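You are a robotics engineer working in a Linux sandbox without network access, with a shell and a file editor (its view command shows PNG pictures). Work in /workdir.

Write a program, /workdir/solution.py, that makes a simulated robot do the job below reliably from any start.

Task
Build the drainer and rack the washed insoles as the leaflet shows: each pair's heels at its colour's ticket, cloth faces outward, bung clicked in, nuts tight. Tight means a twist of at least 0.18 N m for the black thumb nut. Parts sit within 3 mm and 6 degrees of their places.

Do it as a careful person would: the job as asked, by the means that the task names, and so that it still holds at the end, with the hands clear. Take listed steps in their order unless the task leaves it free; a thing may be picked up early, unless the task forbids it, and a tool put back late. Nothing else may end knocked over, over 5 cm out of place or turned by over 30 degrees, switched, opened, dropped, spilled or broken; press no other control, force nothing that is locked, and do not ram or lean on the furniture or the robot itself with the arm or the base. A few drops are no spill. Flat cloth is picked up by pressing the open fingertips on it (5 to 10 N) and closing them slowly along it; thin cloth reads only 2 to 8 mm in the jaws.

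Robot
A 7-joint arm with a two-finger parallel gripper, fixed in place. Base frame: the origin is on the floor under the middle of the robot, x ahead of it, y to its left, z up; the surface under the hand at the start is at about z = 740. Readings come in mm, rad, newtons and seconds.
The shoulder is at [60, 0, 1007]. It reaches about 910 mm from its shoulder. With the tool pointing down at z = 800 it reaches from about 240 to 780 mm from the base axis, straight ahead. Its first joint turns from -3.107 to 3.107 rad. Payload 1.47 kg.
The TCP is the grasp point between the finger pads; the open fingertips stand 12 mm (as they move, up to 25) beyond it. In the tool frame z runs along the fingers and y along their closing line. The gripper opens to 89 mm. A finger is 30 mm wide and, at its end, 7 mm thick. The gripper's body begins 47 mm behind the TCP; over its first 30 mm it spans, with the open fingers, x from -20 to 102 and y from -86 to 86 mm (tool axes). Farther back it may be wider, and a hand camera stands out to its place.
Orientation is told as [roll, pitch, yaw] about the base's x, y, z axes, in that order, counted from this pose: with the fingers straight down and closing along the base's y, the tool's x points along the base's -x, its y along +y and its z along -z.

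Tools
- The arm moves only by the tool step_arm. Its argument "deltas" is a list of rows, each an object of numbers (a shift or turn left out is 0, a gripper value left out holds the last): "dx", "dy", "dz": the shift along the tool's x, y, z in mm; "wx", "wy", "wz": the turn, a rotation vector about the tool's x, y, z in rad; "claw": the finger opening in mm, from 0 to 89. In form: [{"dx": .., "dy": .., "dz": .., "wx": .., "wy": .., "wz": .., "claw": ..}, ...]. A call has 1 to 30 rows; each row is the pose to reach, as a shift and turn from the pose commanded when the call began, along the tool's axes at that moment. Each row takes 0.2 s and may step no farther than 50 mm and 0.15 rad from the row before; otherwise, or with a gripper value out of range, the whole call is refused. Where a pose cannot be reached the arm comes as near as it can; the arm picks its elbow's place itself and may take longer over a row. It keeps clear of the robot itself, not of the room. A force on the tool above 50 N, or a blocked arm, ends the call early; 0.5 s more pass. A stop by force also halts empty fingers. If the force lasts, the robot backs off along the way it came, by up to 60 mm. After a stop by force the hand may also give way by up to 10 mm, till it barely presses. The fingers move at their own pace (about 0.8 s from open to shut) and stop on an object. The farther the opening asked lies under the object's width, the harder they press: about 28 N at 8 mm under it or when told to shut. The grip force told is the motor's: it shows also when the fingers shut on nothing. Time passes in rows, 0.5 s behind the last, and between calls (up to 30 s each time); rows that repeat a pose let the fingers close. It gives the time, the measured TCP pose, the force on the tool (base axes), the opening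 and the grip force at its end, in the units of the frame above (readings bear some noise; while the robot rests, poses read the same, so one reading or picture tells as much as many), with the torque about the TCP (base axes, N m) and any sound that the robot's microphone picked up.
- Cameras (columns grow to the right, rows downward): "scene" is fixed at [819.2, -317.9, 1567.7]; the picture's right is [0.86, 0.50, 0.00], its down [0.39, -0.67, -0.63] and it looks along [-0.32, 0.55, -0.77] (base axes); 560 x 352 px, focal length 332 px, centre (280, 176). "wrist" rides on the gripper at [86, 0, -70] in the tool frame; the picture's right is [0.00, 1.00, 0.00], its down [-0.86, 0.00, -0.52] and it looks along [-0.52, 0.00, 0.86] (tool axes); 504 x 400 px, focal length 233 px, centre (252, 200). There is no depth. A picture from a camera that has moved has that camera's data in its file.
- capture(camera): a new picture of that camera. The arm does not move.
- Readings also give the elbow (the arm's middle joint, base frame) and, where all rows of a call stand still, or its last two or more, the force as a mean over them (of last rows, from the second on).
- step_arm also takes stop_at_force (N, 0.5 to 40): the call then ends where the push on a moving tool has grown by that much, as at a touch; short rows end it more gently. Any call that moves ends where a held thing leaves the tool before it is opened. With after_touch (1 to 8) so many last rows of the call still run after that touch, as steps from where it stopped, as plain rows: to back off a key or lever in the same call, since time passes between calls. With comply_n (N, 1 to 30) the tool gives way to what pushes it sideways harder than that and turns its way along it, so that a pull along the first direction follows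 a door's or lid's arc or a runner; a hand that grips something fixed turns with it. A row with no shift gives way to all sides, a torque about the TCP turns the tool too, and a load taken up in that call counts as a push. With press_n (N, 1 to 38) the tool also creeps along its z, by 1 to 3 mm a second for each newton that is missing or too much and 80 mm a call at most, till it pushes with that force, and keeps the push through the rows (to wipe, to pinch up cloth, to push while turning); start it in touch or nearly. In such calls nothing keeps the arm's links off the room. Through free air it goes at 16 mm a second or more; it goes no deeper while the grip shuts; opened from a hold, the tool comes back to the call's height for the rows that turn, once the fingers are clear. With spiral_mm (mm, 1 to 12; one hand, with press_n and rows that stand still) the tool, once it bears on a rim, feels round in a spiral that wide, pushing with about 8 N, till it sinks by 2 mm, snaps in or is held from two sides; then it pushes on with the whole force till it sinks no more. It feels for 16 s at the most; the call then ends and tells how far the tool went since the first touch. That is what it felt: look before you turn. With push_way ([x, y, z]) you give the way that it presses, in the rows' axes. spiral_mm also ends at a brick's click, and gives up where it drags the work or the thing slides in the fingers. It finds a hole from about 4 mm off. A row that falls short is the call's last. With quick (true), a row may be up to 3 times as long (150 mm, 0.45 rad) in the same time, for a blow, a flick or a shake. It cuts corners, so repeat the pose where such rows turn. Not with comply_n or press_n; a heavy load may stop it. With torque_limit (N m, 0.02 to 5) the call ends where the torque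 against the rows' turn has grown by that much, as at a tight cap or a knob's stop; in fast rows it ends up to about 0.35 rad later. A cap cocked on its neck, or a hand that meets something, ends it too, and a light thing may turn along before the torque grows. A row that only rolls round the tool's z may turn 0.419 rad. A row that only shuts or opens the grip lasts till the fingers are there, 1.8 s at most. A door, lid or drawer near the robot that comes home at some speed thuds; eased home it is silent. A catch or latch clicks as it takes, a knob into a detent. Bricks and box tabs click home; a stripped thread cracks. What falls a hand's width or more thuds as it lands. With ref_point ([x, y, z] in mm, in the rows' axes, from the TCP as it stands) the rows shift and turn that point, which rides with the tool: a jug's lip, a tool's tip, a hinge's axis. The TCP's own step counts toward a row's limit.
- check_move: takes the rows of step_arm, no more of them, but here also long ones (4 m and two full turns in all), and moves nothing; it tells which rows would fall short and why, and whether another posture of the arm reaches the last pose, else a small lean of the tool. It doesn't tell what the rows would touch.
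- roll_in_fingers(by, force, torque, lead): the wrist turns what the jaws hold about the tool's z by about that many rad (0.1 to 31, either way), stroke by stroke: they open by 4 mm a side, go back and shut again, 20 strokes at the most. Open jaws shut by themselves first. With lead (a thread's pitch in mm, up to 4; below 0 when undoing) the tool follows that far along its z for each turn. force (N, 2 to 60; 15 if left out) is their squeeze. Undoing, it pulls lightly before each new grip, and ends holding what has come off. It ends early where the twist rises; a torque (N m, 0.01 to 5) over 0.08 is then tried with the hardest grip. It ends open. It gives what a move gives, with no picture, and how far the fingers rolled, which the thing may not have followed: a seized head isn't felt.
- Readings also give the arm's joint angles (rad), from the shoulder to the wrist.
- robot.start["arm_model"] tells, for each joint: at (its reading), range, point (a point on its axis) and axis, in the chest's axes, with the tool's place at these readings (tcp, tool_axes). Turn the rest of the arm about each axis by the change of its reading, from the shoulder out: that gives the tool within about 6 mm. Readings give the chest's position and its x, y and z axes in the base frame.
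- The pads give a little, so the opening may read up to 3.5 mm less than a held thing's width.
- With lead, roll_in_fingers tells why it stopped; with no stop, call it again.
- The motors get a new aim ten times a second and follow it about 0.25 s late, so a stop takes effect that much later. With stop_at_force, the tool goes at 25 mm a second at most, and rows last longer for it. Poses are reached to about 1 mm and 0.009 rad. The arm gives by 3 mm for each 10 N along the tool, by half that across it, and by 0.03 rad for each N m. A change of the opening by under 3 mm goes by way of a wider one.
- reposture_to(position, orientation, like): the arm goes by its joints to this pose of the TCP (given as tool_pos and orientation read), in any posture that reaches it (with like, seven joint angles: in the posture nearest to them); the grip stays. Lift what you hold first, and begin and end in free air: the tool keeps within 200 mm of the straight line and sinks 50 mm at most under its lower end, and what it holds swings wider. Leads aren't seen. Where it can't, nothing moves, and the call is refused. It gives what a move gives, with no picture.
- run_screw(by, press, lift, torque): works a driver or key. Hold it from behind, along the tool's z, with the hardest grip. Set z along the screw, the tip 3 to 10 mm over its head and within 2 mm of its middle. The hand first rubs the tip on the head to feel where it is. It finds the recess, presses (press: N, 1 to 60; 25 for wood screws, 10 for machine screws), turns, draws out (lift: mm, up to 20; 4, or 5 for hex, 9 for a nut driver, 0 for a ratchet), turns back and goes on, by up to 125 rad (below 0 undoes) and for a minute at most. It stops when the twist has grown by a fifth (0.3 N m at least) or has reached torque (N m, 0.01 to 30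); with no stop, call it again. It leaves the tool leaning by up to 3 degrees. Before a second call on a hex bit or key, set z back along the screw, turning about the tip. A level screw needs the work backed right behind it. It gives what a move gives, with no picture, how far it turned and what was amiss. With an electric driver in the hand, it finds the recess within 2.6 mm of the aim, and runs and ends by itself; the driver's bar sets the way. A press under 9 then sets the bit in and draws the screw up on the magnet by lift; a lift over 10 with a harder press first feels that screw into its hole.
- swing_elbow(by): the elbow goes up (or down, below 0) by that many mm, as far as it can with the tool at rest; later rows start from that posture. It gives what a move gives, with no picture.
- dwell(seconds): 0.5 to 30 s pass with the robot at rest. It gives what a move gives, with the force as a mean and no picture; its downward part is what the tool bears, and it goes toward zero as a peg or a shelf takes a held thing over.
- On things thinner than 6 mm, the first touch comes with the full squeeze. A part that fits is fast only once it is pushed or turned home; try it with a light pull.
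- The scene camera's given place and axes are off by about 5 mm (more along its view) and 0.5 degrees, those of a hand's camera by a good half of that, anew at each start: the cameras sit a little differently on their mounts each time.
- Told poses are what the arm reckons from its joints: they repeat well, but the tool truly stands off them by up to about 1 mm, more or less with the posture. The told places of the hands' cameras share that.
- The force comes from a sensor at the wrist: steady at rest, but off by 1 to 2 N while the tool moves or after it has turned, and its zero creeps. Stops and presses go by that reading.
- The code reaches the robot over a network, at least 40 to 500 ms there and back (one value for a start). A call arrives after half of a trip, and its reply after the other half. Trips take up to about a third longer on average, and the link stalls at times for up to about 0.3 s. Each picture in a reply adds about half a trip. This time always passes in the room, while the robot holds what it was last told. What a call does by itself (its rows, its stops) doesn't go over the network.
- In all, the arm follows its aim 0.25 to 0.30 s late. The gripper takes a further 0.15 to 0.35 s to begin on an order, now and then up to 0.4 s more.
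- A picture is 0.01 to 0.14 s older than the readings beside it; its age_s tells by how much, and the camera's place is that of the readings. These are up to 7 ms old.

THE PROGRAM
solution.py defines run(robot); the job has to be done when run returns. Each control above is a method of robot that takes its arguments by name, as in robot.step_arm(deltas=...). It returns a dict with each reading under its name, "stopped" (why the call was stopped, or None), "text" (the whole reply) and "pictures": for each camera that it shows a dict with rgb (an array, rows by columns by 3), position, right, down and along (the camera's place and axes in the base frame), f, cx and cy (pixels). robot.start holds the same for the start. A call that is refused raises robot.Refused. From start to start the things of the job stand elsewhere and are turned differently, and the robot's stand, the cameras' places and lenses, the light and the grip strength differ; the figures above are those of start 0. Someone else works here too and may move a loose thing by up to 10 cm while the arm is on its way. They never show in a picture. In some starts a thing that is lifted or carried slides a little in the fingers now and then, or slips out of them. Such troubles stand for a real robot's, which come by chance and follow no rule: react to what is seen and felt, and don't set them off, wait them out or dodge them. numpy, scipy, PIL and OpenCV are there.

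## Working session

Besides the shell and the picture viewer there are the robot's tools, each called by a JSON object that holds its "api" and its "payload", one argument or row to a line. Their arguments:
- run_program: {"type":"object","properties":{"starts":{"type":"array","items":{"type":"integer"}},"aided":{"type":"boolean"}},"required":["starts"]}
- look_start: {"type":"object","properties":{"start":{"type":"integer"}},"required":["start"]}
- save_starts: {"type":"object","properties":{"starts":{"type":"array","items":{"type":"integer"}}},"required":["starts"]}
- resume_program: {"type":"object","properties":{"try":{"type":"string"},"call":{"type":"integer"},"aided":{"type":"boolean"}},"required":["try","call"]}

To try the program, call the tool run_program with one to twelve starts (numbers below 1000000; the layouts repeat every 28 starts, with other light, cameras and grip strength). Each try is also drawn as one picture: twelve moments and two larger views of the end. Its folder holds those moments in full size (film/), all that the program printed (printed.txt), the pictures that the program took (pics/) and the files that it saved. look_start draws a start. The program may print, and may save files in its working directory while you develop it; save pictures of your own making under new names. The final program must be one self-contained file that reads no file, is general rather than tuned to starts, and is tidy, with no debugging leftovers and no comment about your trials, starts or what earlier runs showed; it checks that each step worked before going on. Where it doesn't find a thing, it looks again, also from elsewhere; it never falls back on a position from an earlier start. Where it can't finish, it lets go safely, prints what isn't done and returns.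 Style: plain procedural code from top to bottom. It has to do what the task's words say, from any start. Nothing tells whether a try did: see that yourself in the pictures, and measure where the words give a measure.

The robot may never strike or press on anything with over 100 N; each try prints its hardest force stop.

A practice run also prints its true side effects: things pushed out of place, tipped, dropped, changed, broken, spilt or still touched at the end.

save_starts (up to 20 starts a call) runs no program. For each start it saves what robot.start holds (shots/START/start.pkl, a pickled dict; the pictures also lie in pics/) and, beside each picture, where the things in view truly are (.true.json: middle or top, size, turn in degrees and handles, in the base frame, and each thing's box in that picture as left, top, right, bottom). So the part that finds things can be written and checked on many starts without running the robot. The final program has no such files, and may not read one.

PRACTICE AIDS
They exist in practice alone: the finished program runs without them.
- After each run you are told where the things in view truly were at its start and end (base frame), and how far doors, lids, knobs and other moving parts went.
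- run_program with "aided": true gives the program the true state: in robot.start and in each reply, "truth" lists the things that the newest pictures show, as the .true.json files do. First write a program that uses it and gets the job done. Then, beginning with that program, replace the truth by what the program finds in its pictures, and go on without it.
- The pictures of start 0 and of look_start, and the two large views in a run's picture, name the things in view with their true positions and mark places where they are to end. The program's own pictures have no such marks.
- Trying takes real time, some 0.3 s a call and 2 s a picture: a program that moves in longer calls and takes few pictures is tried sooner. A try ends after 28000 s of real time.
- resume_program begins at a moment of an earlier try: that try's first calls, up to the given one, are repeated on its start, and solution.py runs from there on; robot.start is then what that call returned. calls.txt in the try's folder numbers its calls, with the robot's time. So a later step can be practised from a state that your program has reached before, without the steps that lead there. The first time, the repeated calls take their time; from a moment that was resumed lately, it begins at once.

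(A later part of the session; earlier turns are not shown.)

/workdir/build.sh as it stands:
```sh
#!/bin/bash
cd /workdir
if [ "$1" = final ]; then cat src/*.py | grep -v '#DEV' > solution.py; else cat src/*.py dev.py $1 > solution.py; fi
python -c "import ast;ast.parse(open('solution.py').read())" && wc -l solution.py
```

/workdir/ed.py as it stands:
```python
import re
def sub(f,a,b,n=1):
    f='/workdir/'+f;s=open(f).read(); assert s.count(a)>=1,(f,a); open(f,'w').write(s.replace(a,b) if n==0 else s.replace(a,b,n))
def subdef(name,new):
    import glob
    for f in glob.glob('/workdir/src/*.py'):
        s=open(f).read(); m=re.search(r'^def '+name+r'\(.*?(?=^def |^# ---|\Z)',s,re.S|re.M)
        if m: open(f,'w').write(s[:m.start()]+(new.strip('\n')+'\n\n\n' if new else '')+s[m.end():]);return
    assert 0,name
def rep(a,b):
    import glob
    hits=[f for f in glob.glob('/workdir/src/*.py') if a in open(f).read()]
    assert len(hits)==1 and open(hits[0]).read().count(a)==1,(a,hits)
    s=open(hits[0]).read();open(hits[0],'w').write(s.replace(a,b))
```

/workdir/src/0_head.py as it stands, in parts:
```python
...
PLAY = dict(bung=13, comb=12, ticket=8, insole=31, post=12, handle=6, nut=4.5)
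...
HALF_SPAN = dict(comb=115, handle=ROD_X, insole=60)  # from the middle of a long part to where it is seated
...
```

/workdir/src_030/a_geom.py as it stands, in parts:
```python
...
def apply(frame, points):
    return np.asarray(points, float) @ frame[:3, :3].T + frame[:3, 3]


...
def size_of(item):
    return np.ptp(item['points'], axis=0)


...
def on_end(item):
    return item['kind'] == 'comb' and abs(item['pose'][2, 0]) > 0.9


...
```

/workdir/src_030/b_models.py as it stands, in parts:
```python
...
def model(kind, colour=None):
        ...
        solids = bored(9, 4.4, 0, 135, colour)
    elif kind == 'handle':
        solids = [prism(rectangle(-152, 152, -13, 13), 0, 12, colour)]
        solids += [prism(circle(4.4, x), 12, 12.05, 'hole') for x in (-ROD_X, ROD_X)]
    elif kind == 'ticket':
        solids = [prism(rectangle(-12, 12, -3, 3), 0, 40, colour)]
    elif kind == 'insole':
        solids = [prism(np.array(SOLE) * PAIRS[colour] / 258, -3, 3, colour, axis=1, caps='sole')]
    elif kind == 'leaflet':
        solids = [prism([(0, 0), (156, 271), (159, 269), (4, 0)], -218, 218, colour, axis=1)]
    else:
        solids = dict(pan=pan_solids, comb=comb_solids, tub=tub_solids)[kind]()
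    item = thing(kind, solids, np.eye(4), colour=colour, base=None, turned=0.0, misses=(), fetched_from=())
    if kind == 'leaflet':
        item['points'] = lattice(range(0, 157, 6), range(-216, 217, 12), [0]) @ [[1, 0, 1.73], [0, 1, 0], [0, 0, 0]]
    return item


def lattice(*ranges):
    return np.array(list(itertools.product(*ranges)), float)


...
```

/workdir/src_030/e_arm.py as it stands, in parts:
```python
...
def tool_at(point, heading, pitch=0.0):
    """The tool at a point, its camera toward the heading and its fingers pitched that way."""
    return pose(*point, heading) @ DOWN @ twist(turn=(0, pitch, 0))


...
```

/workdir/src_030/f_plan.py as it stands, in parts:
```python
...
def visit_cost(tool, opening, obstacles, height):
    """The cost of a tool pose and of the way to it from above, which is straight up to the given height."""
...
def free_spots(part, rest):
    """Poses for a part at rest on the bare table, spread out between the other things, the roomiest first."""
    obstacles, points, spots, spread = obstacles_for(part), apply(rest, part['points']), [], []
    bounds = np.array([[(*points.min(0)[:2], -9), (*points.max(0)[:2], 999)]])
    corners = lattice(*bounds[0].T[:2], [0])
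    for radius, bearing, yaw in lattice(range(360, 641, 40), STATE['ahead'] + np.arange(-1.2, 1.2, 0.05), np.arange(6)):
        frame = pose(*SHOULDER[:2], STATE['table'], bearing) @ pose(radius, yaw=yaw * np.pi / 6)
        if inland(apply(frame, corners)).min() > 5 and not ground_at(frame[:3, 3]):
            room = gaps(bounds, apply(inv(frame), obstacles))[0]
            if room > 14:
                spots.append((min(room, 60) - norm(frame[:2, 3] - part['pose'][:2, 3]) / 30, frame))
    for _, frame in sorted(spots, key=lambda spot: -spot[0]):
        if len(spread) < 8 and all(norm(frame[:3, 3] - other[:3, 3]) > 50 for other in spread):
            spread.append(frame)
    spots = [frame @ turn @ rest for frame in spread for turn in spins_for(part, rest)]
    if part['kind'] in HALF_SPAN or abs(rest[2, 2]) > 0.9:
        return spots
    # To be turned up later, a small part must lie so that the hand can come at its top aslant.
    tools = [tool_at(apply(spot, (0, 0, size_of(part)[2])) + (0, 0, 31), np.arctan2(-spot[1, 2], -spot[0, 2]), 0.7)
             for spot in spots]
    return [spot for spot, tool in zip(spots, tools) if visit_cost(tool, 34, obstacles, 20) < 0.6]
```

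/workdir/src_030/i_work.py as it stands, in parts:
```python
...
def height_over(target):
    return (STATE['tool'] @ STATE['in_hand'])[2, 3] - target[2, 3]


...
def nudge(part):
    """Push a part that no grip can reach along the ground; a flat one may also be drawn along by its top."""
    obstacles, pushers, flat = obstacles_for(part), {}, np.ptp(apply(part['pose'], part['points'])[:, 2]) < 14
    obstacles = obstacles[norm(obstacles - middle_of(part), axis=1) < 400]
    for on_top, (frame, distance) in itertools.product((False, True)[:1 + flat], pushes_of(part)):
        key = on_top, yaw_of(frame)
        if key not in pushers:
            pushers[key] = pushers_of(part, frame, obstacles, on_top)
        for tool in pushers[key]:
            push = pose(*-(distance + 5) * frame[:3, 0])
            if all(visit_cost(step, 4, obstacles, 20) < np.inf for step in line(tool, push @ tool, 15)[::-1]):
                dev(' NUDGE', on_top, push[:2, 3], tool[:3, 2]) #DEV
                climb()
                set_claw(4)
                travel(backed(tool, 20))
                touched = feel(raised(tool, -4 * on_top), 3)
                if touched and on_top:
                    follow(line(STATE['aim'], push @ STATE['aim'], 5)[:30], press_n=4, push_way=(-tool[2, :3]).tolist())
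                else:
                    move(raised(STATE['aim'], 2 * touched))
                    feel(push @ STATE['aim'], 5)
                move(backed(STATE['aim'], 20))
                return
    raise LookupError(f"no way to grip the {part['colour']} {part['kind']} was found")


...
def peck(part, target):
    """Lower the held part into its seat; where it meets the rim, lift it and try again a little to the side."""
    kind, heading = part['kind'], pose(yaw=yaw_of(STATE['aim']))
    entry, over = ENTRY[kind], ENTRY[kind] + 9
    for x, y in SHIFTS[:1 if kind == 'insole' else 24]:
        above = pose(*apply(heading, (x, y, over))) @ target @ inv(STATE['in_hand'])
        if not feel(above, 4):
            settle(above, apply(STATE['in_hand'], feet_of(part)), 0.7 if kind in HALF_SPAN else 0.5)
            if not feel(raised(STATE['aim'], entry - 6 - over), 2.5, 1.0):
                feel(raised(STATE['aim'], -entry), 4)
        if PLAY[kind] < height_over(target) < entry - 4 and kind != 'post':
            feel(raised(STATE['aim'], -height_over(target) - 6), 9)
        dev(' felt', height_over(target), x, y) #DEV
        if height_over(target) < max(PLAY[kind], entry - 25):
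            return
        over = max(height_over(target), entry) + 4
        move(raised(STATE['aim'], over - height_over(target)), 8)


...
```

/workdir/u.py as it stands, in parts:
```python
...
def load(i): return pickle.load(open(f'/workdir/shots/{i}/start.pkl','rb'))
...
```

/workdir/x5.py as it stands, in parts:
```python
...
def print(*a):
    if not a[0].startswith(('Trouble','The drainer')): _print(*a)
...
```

```bash
cd /workdir && cat > e.py <<'EOF'
from ed import *
rep("        if PLAY[kind] < height_over(target) < entry - 4 and kind != 'post':","        if kind == 'comb' and 4 < height_over(target) < entry - 4:")
rep("""    if kind == 'leaflet':
        item['points'] = lattice(""","""    if kind in stands or kind == 'handle':
        item['points'] = np.vstack([item['points'] * (1, part, 1) for part in (1, 0.6, 0.2)])
    elif kind == 'leaflet':
        item['points'] = lattice(""")
EOF
python e.py; grep -n "\['points'\]" src/c_edges.py src/d_free.py src/d_find.py; ./build.sh; ls runs | tail -30; cat t36.py; cat h.py
```

```text
src/d_free.py:87:    points = rng.choice(part['points'], count)
src/d_free.py:161:    lowest = min(apply(part['pose'], part['points']), key=lambda point: point[2])
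src/d_find.py:95:        points = apply(twist(turn=(angle, 0, 0)), item['points'])
src/d_find.py:150:            spots = item['points'][(item['points'][:, 2] > 50) & (item['points'][:, 1] > 2.9)] * (1, 0, 1)
1985 solution.py
027_start147
027_start148
027_start149
027_start150
027_start151
028_start143
028_start18
028_start20
028_start21
028_start26
028_start27
028_start31
028_start32
028_start33
028_start34
028_start35
028_start9
029_start26
030_start152
030_start153
030_start154
030_start155
030_start156
030_start157
030_start158
030_start159
030_start160
030_start161
030_start162
030_start163
exec(open('h.py').read());a=sys.argv[1:];sys.argv=sys.argv[:1];exec(open('t21.py').read())
def take(p,plan): t=p['pose']@plan['grip'];O.append(f"take(w{plan['width']:.0f} o{plan['opening']:.0f} x{plan['grip'][0,3]:.0f} p{np.arctan2(t[2,0],-t[2,2]):.1f} s{t[2,1]:.1f})")
def current(run,n):
    "index of the part being worked on at look n, and its step"
    st=[l.split() for l in open(f'runs/{run}/log.txt') if ' STEP' in l];st=[w for w in st if int(w[1])<n];w=st[-1]
    state(run,int(w[1])+1);p0=np.array(w[6:9],float)
    return min([i for i,t in enumerate(THINGS) if t['kind']==w[5]],key=lambda i:norm(THINGS[i]['pose'][:3,3]-p0)),len(st)-1
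def refind(run,n):
    i,k=current(run,n);V=[replay(run,n-j) for j in (5,2,1,0)];state(run,n);part=THINGS[i]
    search_freely(part,V[1:]+V[:1],20+size_of(part).max()/2);return part,steps()[k][1]
if a and ':' in a[0]:
  for x in a:
    run,n=x.split(':');part,seat=refind(run,int(n))
    print(x,'%.0f'%np.degrees(np.arccos(min(part['pose'][2,2],1))),go(part,seat),flush=True)
import pickle,time,sys,glob
for f in sorted(glob.glob('/workdir/src/*.py')): exec(compile(open(f).read(),f,'exec'))
exec(open('/workdir/dev.py').read())
from u import save,grid
np.set_printoptions(suppress=True,precision=2,linewidth=190)
def T4(R,p):
    H=np.eye(4);H[:3,:3]=Rotation.from_matrix(R).as_matrix();H[:3,3]=p;return H
def load9(s):
    P,T=pickle.load(open(f'runs/009_start{s}/pics.pkl','rb'))
    THINGS.clear();STATE.update(table=740.,gain=np.ones(3))
    p=P[0];STATE['mount']=inv(T4(p['tR'],p['tp']))@T4(np.c_[p['right'],p['down'],p['along']],p['position'])
    return [view_of(p,T4(p['tR'],p['tp']),p['w']) for p in P],T
def draw(v,k=2,things=None):
    im=cv2.resize(np.uint8(np.clip(v['soft'],0,255)),None,fx=k,fy=k,interpolation=cv2.INTER_CUBIC)
    for t in things or THINGS:
        e=seen_edges(v,t)
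        for q,c in zip(project(v,apply(t['pose'],e[0])),e[2]): cv2.circle(im,tuple(np.int32((q+.5)*k)),1 if k>1.5 else 0,(255,0,0) if norm(c)>105 else (0,0,255),-1)
    return im
def show(f): return f'{f[0,3]:.1f} {f[1,3]:.1f} {f[2,3]:.1f} {np.degrees(yaw_of(f)):.1f}'
import json,os
def replay(run,n):
    """state and view at look n (1-based)"""
    L=pickle.load(open(f'runs/{run}/looks.pkl','rb'));l=L[n-1]
    F=sorted(glob.glob(f'runs/{run}/pics/*wrist.png'),key=lambda f:int(f.split('/')[-1].split('_')[0]));f=F[n-1+len(F)-len(L)];p=json.load(open(f.replace('.png','.json')));p['rgb']=cv2.imread(f)[:,:,::-1]
    THINGS[:]=[dict(model(t['kind'],t['colour']),**t) for t in l['things']]
    for t in THINGS: t['base']=None if t['base'] is None else THINGS[t['base']]
    STATE.update({k:l[k] for k in('tool','opening','mount','table','gain','in_hand','ahead','width')},held=THINGS[l['held'].index(True)] if any(l['held']) else None,aim=l['tool'])
    v=view_of(p,l['tool'],l['opening']);v['p']=p;return v
AM=pickle.load(open('shots/0/start.pkl','rb'))['arm_model']
def fk(q):
    T=np.eye(4)
    for a,b,p,x in zip(q,AM['at'],AM['point'],AM['axis']): T=T@pose(*p)@twist(turn=unit(np.array(x))*(a-b))@pose(*-np.array(p))
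    return pose(z=1007)@T@T4(np.array(AM['tool_axes']).T,AM['tcp'])
def state(run,n):
    l=pickle.load(open(f'runs/{run}/looks.pkl','rb'))[n-1]
    THINGS[:]=[dict(model(t['kind'],t['colour']),**t) for t in l['things']]
    for t in THINGS: t['base']=None if t['base'] is None else THINGS[t['base']]
    STATE.update({k:l[k] for k in('tool','opening','mount','table','gain','in_hand','ahead','width','spread')},held=None,aim=l['tool'],arm=AM)
```

```bash
cd /workdir && cat t21.py; export OMP_NUM_THREADS=1; (timeout 500 python t51.py '[1,2]' table 0 14 > a.txt 2>&1 &) ; timeout 500 python t51.py '[1,2]' pan 1 14 > b.txt 2>&1; sleep 5; cut -c1-260 a.txt b.txt
```

```text
__name__='x';exec(open('drops.py').read())
D=drops();res=pickle.load(open('v/res.pkl','rb'));O=[]
def take(p,plan): t=p['pose']@plan['grip'];O.append(f"take(w{plan['width']} o{plan['opening']} p{np.arctan2(t[2,0],-t[2,2]):.1f} s{t[2,1]:.1f})")
def set_down(p,f): p['pose']=f if p['kind']!='insole' or f[2,2]<.1 else pose(*apply(f,(55,0,0))[:2],762,yaw_of(f))@pose(-55);O.append(f'down({f[2,2]:.1f},{f[2,0]:.0f})')
def climb(*a): pass
set_claw=travel=move=climb
def feel(g,f):
    if f==3: STATE['g']=STATE['aim']=g
    else: part['pose']=pose(*(g-STATE['g'])[:3,3])@part['pose'];O.append(f"nudge{np.int32((g-STATE['g'])[:2,3])}"+DEV['log'][-1].split()[4])
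    return False
def go(c,seat):
  pan=first_of('pan');O[:]=[];t=time.time()
  for i in range(7):
    plan=choose_grip(c,grips_of(c),[pan['pose']@seat@t for t in turns_of(c)],ENTRY[c['kind']]+14)
    if plan: take(c,plan);O.append('OK');break
    try: fetch(c) or (O.append("P"),pluck(c))[1] or nudge(c)
    except LookupError as e: O.append('NONE');break
  return ' '.join(O)+' %.0fs'%(time.time()-t)
if len(sys.argv)>1:
 for k in eval(sys.argv[1]):
    d=D[k];state(d['run'],d['n']+1);part=THINGS[d['i']];pan=first_of('pan')
    for p,seat in steps():
        if p is part: break
        p.update(pose=pan['pose']@seat,base=pan)
    part['pose']=res[k]
    print(k,d['kind'],'%.0f'%np.degrees(np.arccos(min(part['pose'][2,2],1))),go(part,seat),flush=True)
0 35 2 comb [220  18] 90 take(w48 o58 x3 p0.4 s0.0) down(0.0,-1) take(w14 o34 x-4 p-1.2 s0.0) OK 17s
1 143 1 comb [184  60] 90 P nudge[17 17]False P NONE 124s
2 34 1 comb [230  77] 90 take(w48 o68 x38 p0.0 s-0.0) down(0.0,-1) take(w14 o34 x-2 p1.3 s-0.0) OK 10s
3 34 1 comb [211  38] 90 take(w48 o68 x3 p0.4 s0.0) down(0.0,-1) take(w14 o34 x-2 p1.3 s-0.0) OK 8s
4 33 1 comb [248 103] 90 take(w48 o53 x117 p0.3 s0.0) down(0.0,1) take(w14 o34 x-17 p-0.9 s0.0) OK 14s
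5 21 1 comb [-16 190] 90 take(w48 o68 x-66 p0.0 s0.0) down(0.0,-1) take(w14 o34 x-4 p-1.2 s0.0) OK 10s
6 18 1 comb [-63 242] 90 take(w48 o53 x117 p-0.3 s-0.0) down(0.0,1) take(w14 o34 x2 p1.3 s-0.0) OK 13s
7 20 2 comb [-20 262] 90 take(w48 o58 x-38 p0.0 s0.0) down(0.0,-1) take(w14 o34 x-13 p-0.9 s0.0) down(1.0,0) take(w14 o34 x0 p0.0 s0.0) OK 12s
8 143 2 comb [172 163] 90 take(w48 o68 x10 p0.0 s-0.0) down(0.0,-1) take(w14 o34 x-2 p1.3 s-0.0) OK 9s
9 33 2 comb [254 152] 90 P nudge[-17 -17]False P nudge[-17 -17]False P nudge[-17 -17]False take(w48 o68 x-113 p-0.1 s-0.0) down(0.0,-1) take(w14 o34 x-4 p-1.2 s0.0) OK 205s
0 31 2 comb [-18 -41] 90 take(w48 o58 x31 p-0.4 s-0.0) down(0.0,-1) take(w14 o34 x-8 p-1.0 s0.0) OK 15s
1 143 1 comb [38 84] 90 take(w48 o68 x3 p-0.4 s-0.0) down(0.0,-1) take(w14 o34 x-2 p1.3 s-0.0) OK 12s
2 9 2 comb [ 90 -96] 90 take(w48 o68 x-87 p0.1 s0.0) down(0.0,-1) take(w14 o34 x-4 p-1.2 s0.0) OK 18s
3 35 1 comb [-20 -49] 90 take(w48 o58 x3 p0.4 s0.0) down(0.0,-1) take(w14 o34 x-4 p-1.2 s0.0) OK 12s
4 9 1 comb [-9 62] 90 take(w48 o68 x3 p0.4 s0.0) down(0.0,-1) take(w14 o34 x-4 p-1.2 s0.0) OK 15s
5 27 1 comb [-73  59] 90 take(w48 o58 x-85 p0.1 s0.0) down(0.0,-1) take(w48 o68 x-12 p-0.9 s0.0) down(0.0,-1) take(w48 o68 x-12 p-0.9 s0.0) down(0.0,-1) take(w48 o68 x-13 p-0.8 s0.0) down(0.0,-1) take(w14 o34 x-2 p1.3 s-0.0) OK 55s
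6 32 2 comb [-13 -38] 90 take(w48 o58 x31 p-0.4 s-0.0) down(0.0,-1) take(w48 o68 x-10 p-1.0 s0.0) down(0.0,-1) take(w14 o34 x-4 p-1.2 s0.0) OK 26s
7 18 2 comb [ 17 -41] 90 take(w48 o68 x31 p-0.4 s-0.0) down(0.0,-1) take(w48 o68 x-10 p-1.0 s0.0) down(0.0,-1) take(w14 o34 x-2 p-1.3 s0.0) OK 24s
8 20 1 comb [62  7] 90 take(w48 o68 x3 p-0.4 s-0.0) down(0.0,-1) take(w14 o34 x-4 p-1.2 s0.0) OK 6s
9 9 1 comb [-14 -49] 90 take(w48 o68 x34 p-0.2 s-0.0) down(0.0,-1) take(w14 o34 x-2 p1.3 s-0.0) OK 19s
10 34 2 comb [-21 -48] 90 take(w48 o68 x34 p-0.2 s-0.0) down(0.0,-1) take(w48 o68 x-13 p-0.8 s0.0) down(0.0,-1) take(w14 o34 x-2 p1.3 s-0.0) OK 34s
11 34 2 comb [ 20 105] 90 P NONE 75s
12 20 2 comb [-17 106] 90 P NONE 127s
13 20 2 comb [ 10 124] 90 take(w48 o68 x-10 p0.0 s-0.0) down(0.0,-1) take(w14 o34 x-2 p1.3 s-0.0) down(1.0,0) take(w14 o34 x0 p0.0 s0.0) OK 18s
```

```bash
cd /workdir && ./K 030_start156 'STEP|FETCH|TROUBLE|close|plan|NUDGE|STOP' 170 | head -70
```

```text
75 red bung; #26 1.46; g 15; D; #33 0.87; NUDGE False [54 -2.32] [0.01 0.3 -0.96]; #39 0.90; F0.64; !not where it was; #46 0.93; NUDGE False [24 -1.06] [0.01 0.3 -0.96]; 
```

```bash
cd /workdir && cat > t60.py <<'EOF'
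import pickle,numpy as np,cv2
R=[]
for s in range(200,320):
    d=pickle.load(open(f'shots/{s}/start.pkl','rb'));im=np.float32(d['pictures']['wrist']['rgb'])
    g=im.mean(2);px=im.reshape(-1,3);med=np.median(px,0)
    noise=np.median(abs(g-cv2.GaussianBlur(g,(0,0),1.5)))
    gs=cv2.GaussianBlur(g,(0,0),.7);a=np.hypot(cv2.Sobel(gs,5,1,0),cv2.Sobel(gs,5,0,1));gs=cv2.GaussianBlur(g,(0,0),2);b=np.hypot(cv2.Sobel(gs,5,1,0),cv2.Sobel(gs,5,0,1))
    R.append((s,med.mean(),(im.max(2)>253).mean(),np.log(med[0]/med[2]),np.log(med[1]/np.sqrt(med[0]*med[2])),noise/med.mean()*100,np.percentile(a,99.5)/np.percentile(b,99.5)))
R=np.array(R);np.set_printoptions(suppress=True,precision=2,linewidth=200)
for k,n in enumerate(['bright','clip','r/b','g','noise','sharp'],1):
    o=np.argsort(R[:,k]);print(n,[(int(R[i,0]),round(R[i,k],2)) for i in o[:4]],round(np.median(R[:,k]),2),[(int(R[i,0]),round(R[i,k],2)) for i in o[-4:]])
EOF
python t60.py | sed 's/np.float64//g'
```

```text
bright [(313, (98.67)), (220, (99.0)), (206, (106.33)), (318, (107.0))] 139.67 [(268, (172.0)), (301, (172.0)), (201, (172.67)), (217, (186.33))]
clip [(207, (0.0)), (206, (0.0)), (205, (0.0)), (204, (0.0))] 0.0 [(217, (0.08)), (271, (0.09)), (202, (0.1)), (294, (0.15))]
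r/b [(228, (0.01)), (274, (0.01)), (218, (0.02)), (299, (0.03))] 0.2 [(313, (0.32)), (263, (0.34)), (261, (0.36)), (291, (0.38))]
g [(246, (-0.0)), (255, (-0.0)), (266, (0.0)), (200, (0.0))] 0.03 [(263, (0.06)), (228, (0.06)), (217, (0.06)), (260, (0.1))]
noise [(258, (0.44)), (273, (0.48)), (319, (0.48)), (256, (0.5))] 0.85 [(215, (1.57)), (318, (1.62)), (255, (1.63)), (313, (2.06))]
sharp [(259, (1.56)), (204, (1.57)), (303, (1.61)), (215, (1.61))] 1.92 [(240, (2.22)), (275, (2.23)), (312, (2.24)), (206, (2.24))]
```

```bash
cd /workdir && cat > e.py <<'EOF'
from ed import *
rep("""    if part['kind'] in HALF_SPAN or abs(rest[2, 2]) > 0.9:
        return spots
    # To be turned up later, a small part must lie so that the hand can come at its top aslant.
    tools = [tool_at(apply(spot, (0, 0, size_of(part)[2])) + (0, 0, 31), np.arctan2(-spot[1, 2], -spot[0, 2]), 0.7)
             for spot in spots]
    return [spot for spot, tool in zip(spots, tools) if visit_cost(tool, 34, obstacles, 20) < 0.6]
""","""    tall = on_end(dict(part, pose=rest))
    if part['kind'] in HALF_SPAN and not tall or abs(rest[2, 2]) > 0.9:
        return spots
    # To be turned up later, the part must face so that the hand can come at its top aslant.
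    tops = [apply(spot, (0, 0, size_of(part)[2])) + (0, 0, 0 if tall else 31) for spot in spots]
    tools = [tool_at(top, np.arctan2(-spot[1, 2], -spot[0, 2]), 1.15 if tall else 0.7) for top, spot in zip(tops, spots)]
    return [spot for spot, tool in zip(spots, tools) if visit_cost(tool, 34, obstacles, 20) < 0.6 + 0.4 * tall]
""")
rep("np.ptp(apply(part['pose'], part['points'])[:, 2]) < 14","np.ptp(apply(part['pose'], part['points'])[:, 2]) < 16")
EOF
python e.py; export OMP_NUM_THREADS=1; grep -n "STEP\|FETCH\|TROUBLE" runs/030_start156/log.txt | cut -c1-150 | sed -n 1,24p; (timeout 400 python t51.py '[1,2]' table 0 9 > a.txt 2>&1 &) ; timeout 400 python t51.py '[1,2]' pan 1 13 > b.txt 2>&1; sleep 5; cut -c1-260 a.txt b.txt
```

```text
23:  75  20  123 STEP red bung 427.8 -432.8 740.1 172.40
32: 104  27  199  TROUBLE dropped
59: 151  39  319  FETCH 693.9 -88.7 744.6 172.72 0.64 [ 0.06 0.13 -0.99]
61: 156  40  359  TROUBLE it is not where it was
87: 203  52  484  FETCH 664.4 -53.4 753.2 -139.41 -0.30 [-0.26 -0.31 -0.91]
103: 238  59  584  FETCH 694.2 86.1 744.6 7.05 0.64 [ 0.09 -0.69 -0.72]
126: 294  68  753 STEP white comb 440.5 -201.2 740.1 0.77
135: 310  70  782  TROUBLE dropped
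143: 335  76  830  FETCH 718.7 -84.1 859.1 172.72 0.00 [ 0.11 0.83 -0.54]
155: 351  77  893  FETCH 682.2 -48.0 859.1 175.59 0.00 [ 0.05 0.6 -0.8 ]
166: 365  77  948  FETCH 635.8 -15.6 859.1 -1.55 0.00 [-0.02 -0.6 -0.8 ]
177: 380  77 1017  FETCH 683.8 14.3 859.1 -178.68 0.00 [-0.01 0.6 -0.8 ]
188: 395  77 1085  FETCH 631.4 -73.0 859.1 -7.28 0.00 [-0.08 -0.59 -0.8 ]
202: 414  77 1156  FETCH 679.3 76.6 859.1 -172.95 0.00 [-0.07 0.59 -0.8 ]
213: 429  77 1215  FETCH 634.5 42.0 859.1 4.18 0.00 [ 0.04 -0.6 -0.8 ]
224: 444  77 1278  FETCH 723.8 -17.9 859.1 178.45 0.00 [ 0.02 0.6 -0.8 ]
236: 460  77 1343  FETCH 722.2 48.4 859.1 -175.82 0.00 [-0.04 0.6 -0.8 ]
247: 474  77 1390  FETCH 714.1 114.3 859.1 -170.09 0.00 [-0.1 0.59 -0.8 ]
258: 489  77 1436  FETCH 655.7 160.3 859.1 30.64 0.00 [ 0.31 -0.52 -0.8 ]
267: 506  77 1499 STEP white comb 556.1 -154.3 740.1 176.77
271: 517  79 1515  TROUBLE it is not where it was
278: 548  85 1569  FETCH 487.0 -162.4 859.1 -36.60 0.00 [-0.58 -0.78 -0.21]
284: 560  86 1623  TROUBLE dropped
296: 591  92 1681  FETCH 487.0 -162.4 859.1 -36.60 0.00 [-0.59 -0.8 -0.07]
0 35 2 comb [220  18] 90 take(w48 o58 x3 p0.4 s0.0) down(0.0,-1) take(w14 o34 x-4 p-1.2 s0.0) OK 12s
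0 31 2 comb [-18 -41] 90 take(w48 o58 x31 p-0.4 s-0.0) down(0.0,-1) take(w14 o34 x-2 p1.3 s-0.0) OK 11s
1 143 1 comb [38 84] 90 take(w48 o68 x3 p-0.4 s-0.0) down(0.0,-1) take(w14 o34 x-2 p1.3 s-0.0) OK 10s
2 9 2 comb [ 90 -96] 90 take(w48 o68 x-87 p0.1 s0.0) down(0.0,-1) take(w14 o34 x-4 p-1.2 s0.0) OK 15s
3 35 1 comb [-20 -49] 90 take(w48 o58 x3 p0.4 s0.0) down(0.0,-1) take(w14 o34 x-4 p-1.2 s0.0) OK 10s
4 9 1 comb [-9 62] 90 take(w48 o68 x3 p0.4 s0.0) down(0.0,-1) take(w14 o34 x-4 p-1.2 s0.0) OK 9s
5 27 1 comb [-73  59] 90 take(w48 o58 x-85 p0.1 s0.0) down(0.0,-1) take(w14 o34 x-4 p-1.2 s0.0) OK 11s
6 32 2 comb [-13 -38] 90 take(w48 o58 x31 p-0.4 s-0.0) down(0.0,-1) take(w14 o34 x-4 p-1.2 s0.0) OK 8s
7 18 2 comb [ 17 -41] 90 take(w48 o68 x31 p-0.4 s-0.0) down(0.0,-1) take(w14 o34 x-2 p-1.3 s0.0) OK 11s
8 20 1 comb [62  7] 90 take(w48 o68 x3 p-0.4 s-0.0) down(0.0,-1) take(w14 o34 x-4 p-1.2 s0.0) OK 7s
9 9 1 comb [-14 -49] 90 take(w48 o68 x34 p-0.2 s-0.0) down(0.0,-1) take(w14 o34 x-4 p-1.2 s0.0) OK 14s
10 34 2 comb [-21 -48] 90 take(w48 o68 x34 p-0.2 s-0.0) down(0.0,-1) take(w14 o34 x-2 p1.3 s-0.0) OK 17s
```

```bash
cd /workdir && ./build.sh && export OMP_NUM_THREADS=1 && (nohup sh -c "timeout 1200 python t51.py '[1,2]' table 0 9 1 > a.txt 2>&1; timeout 1200 python t51.py '[1,2]' pan 1 14 > b.txt 2>&1" >/dev/null 2>&1 &)
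```

```text
1986 solution.py
```

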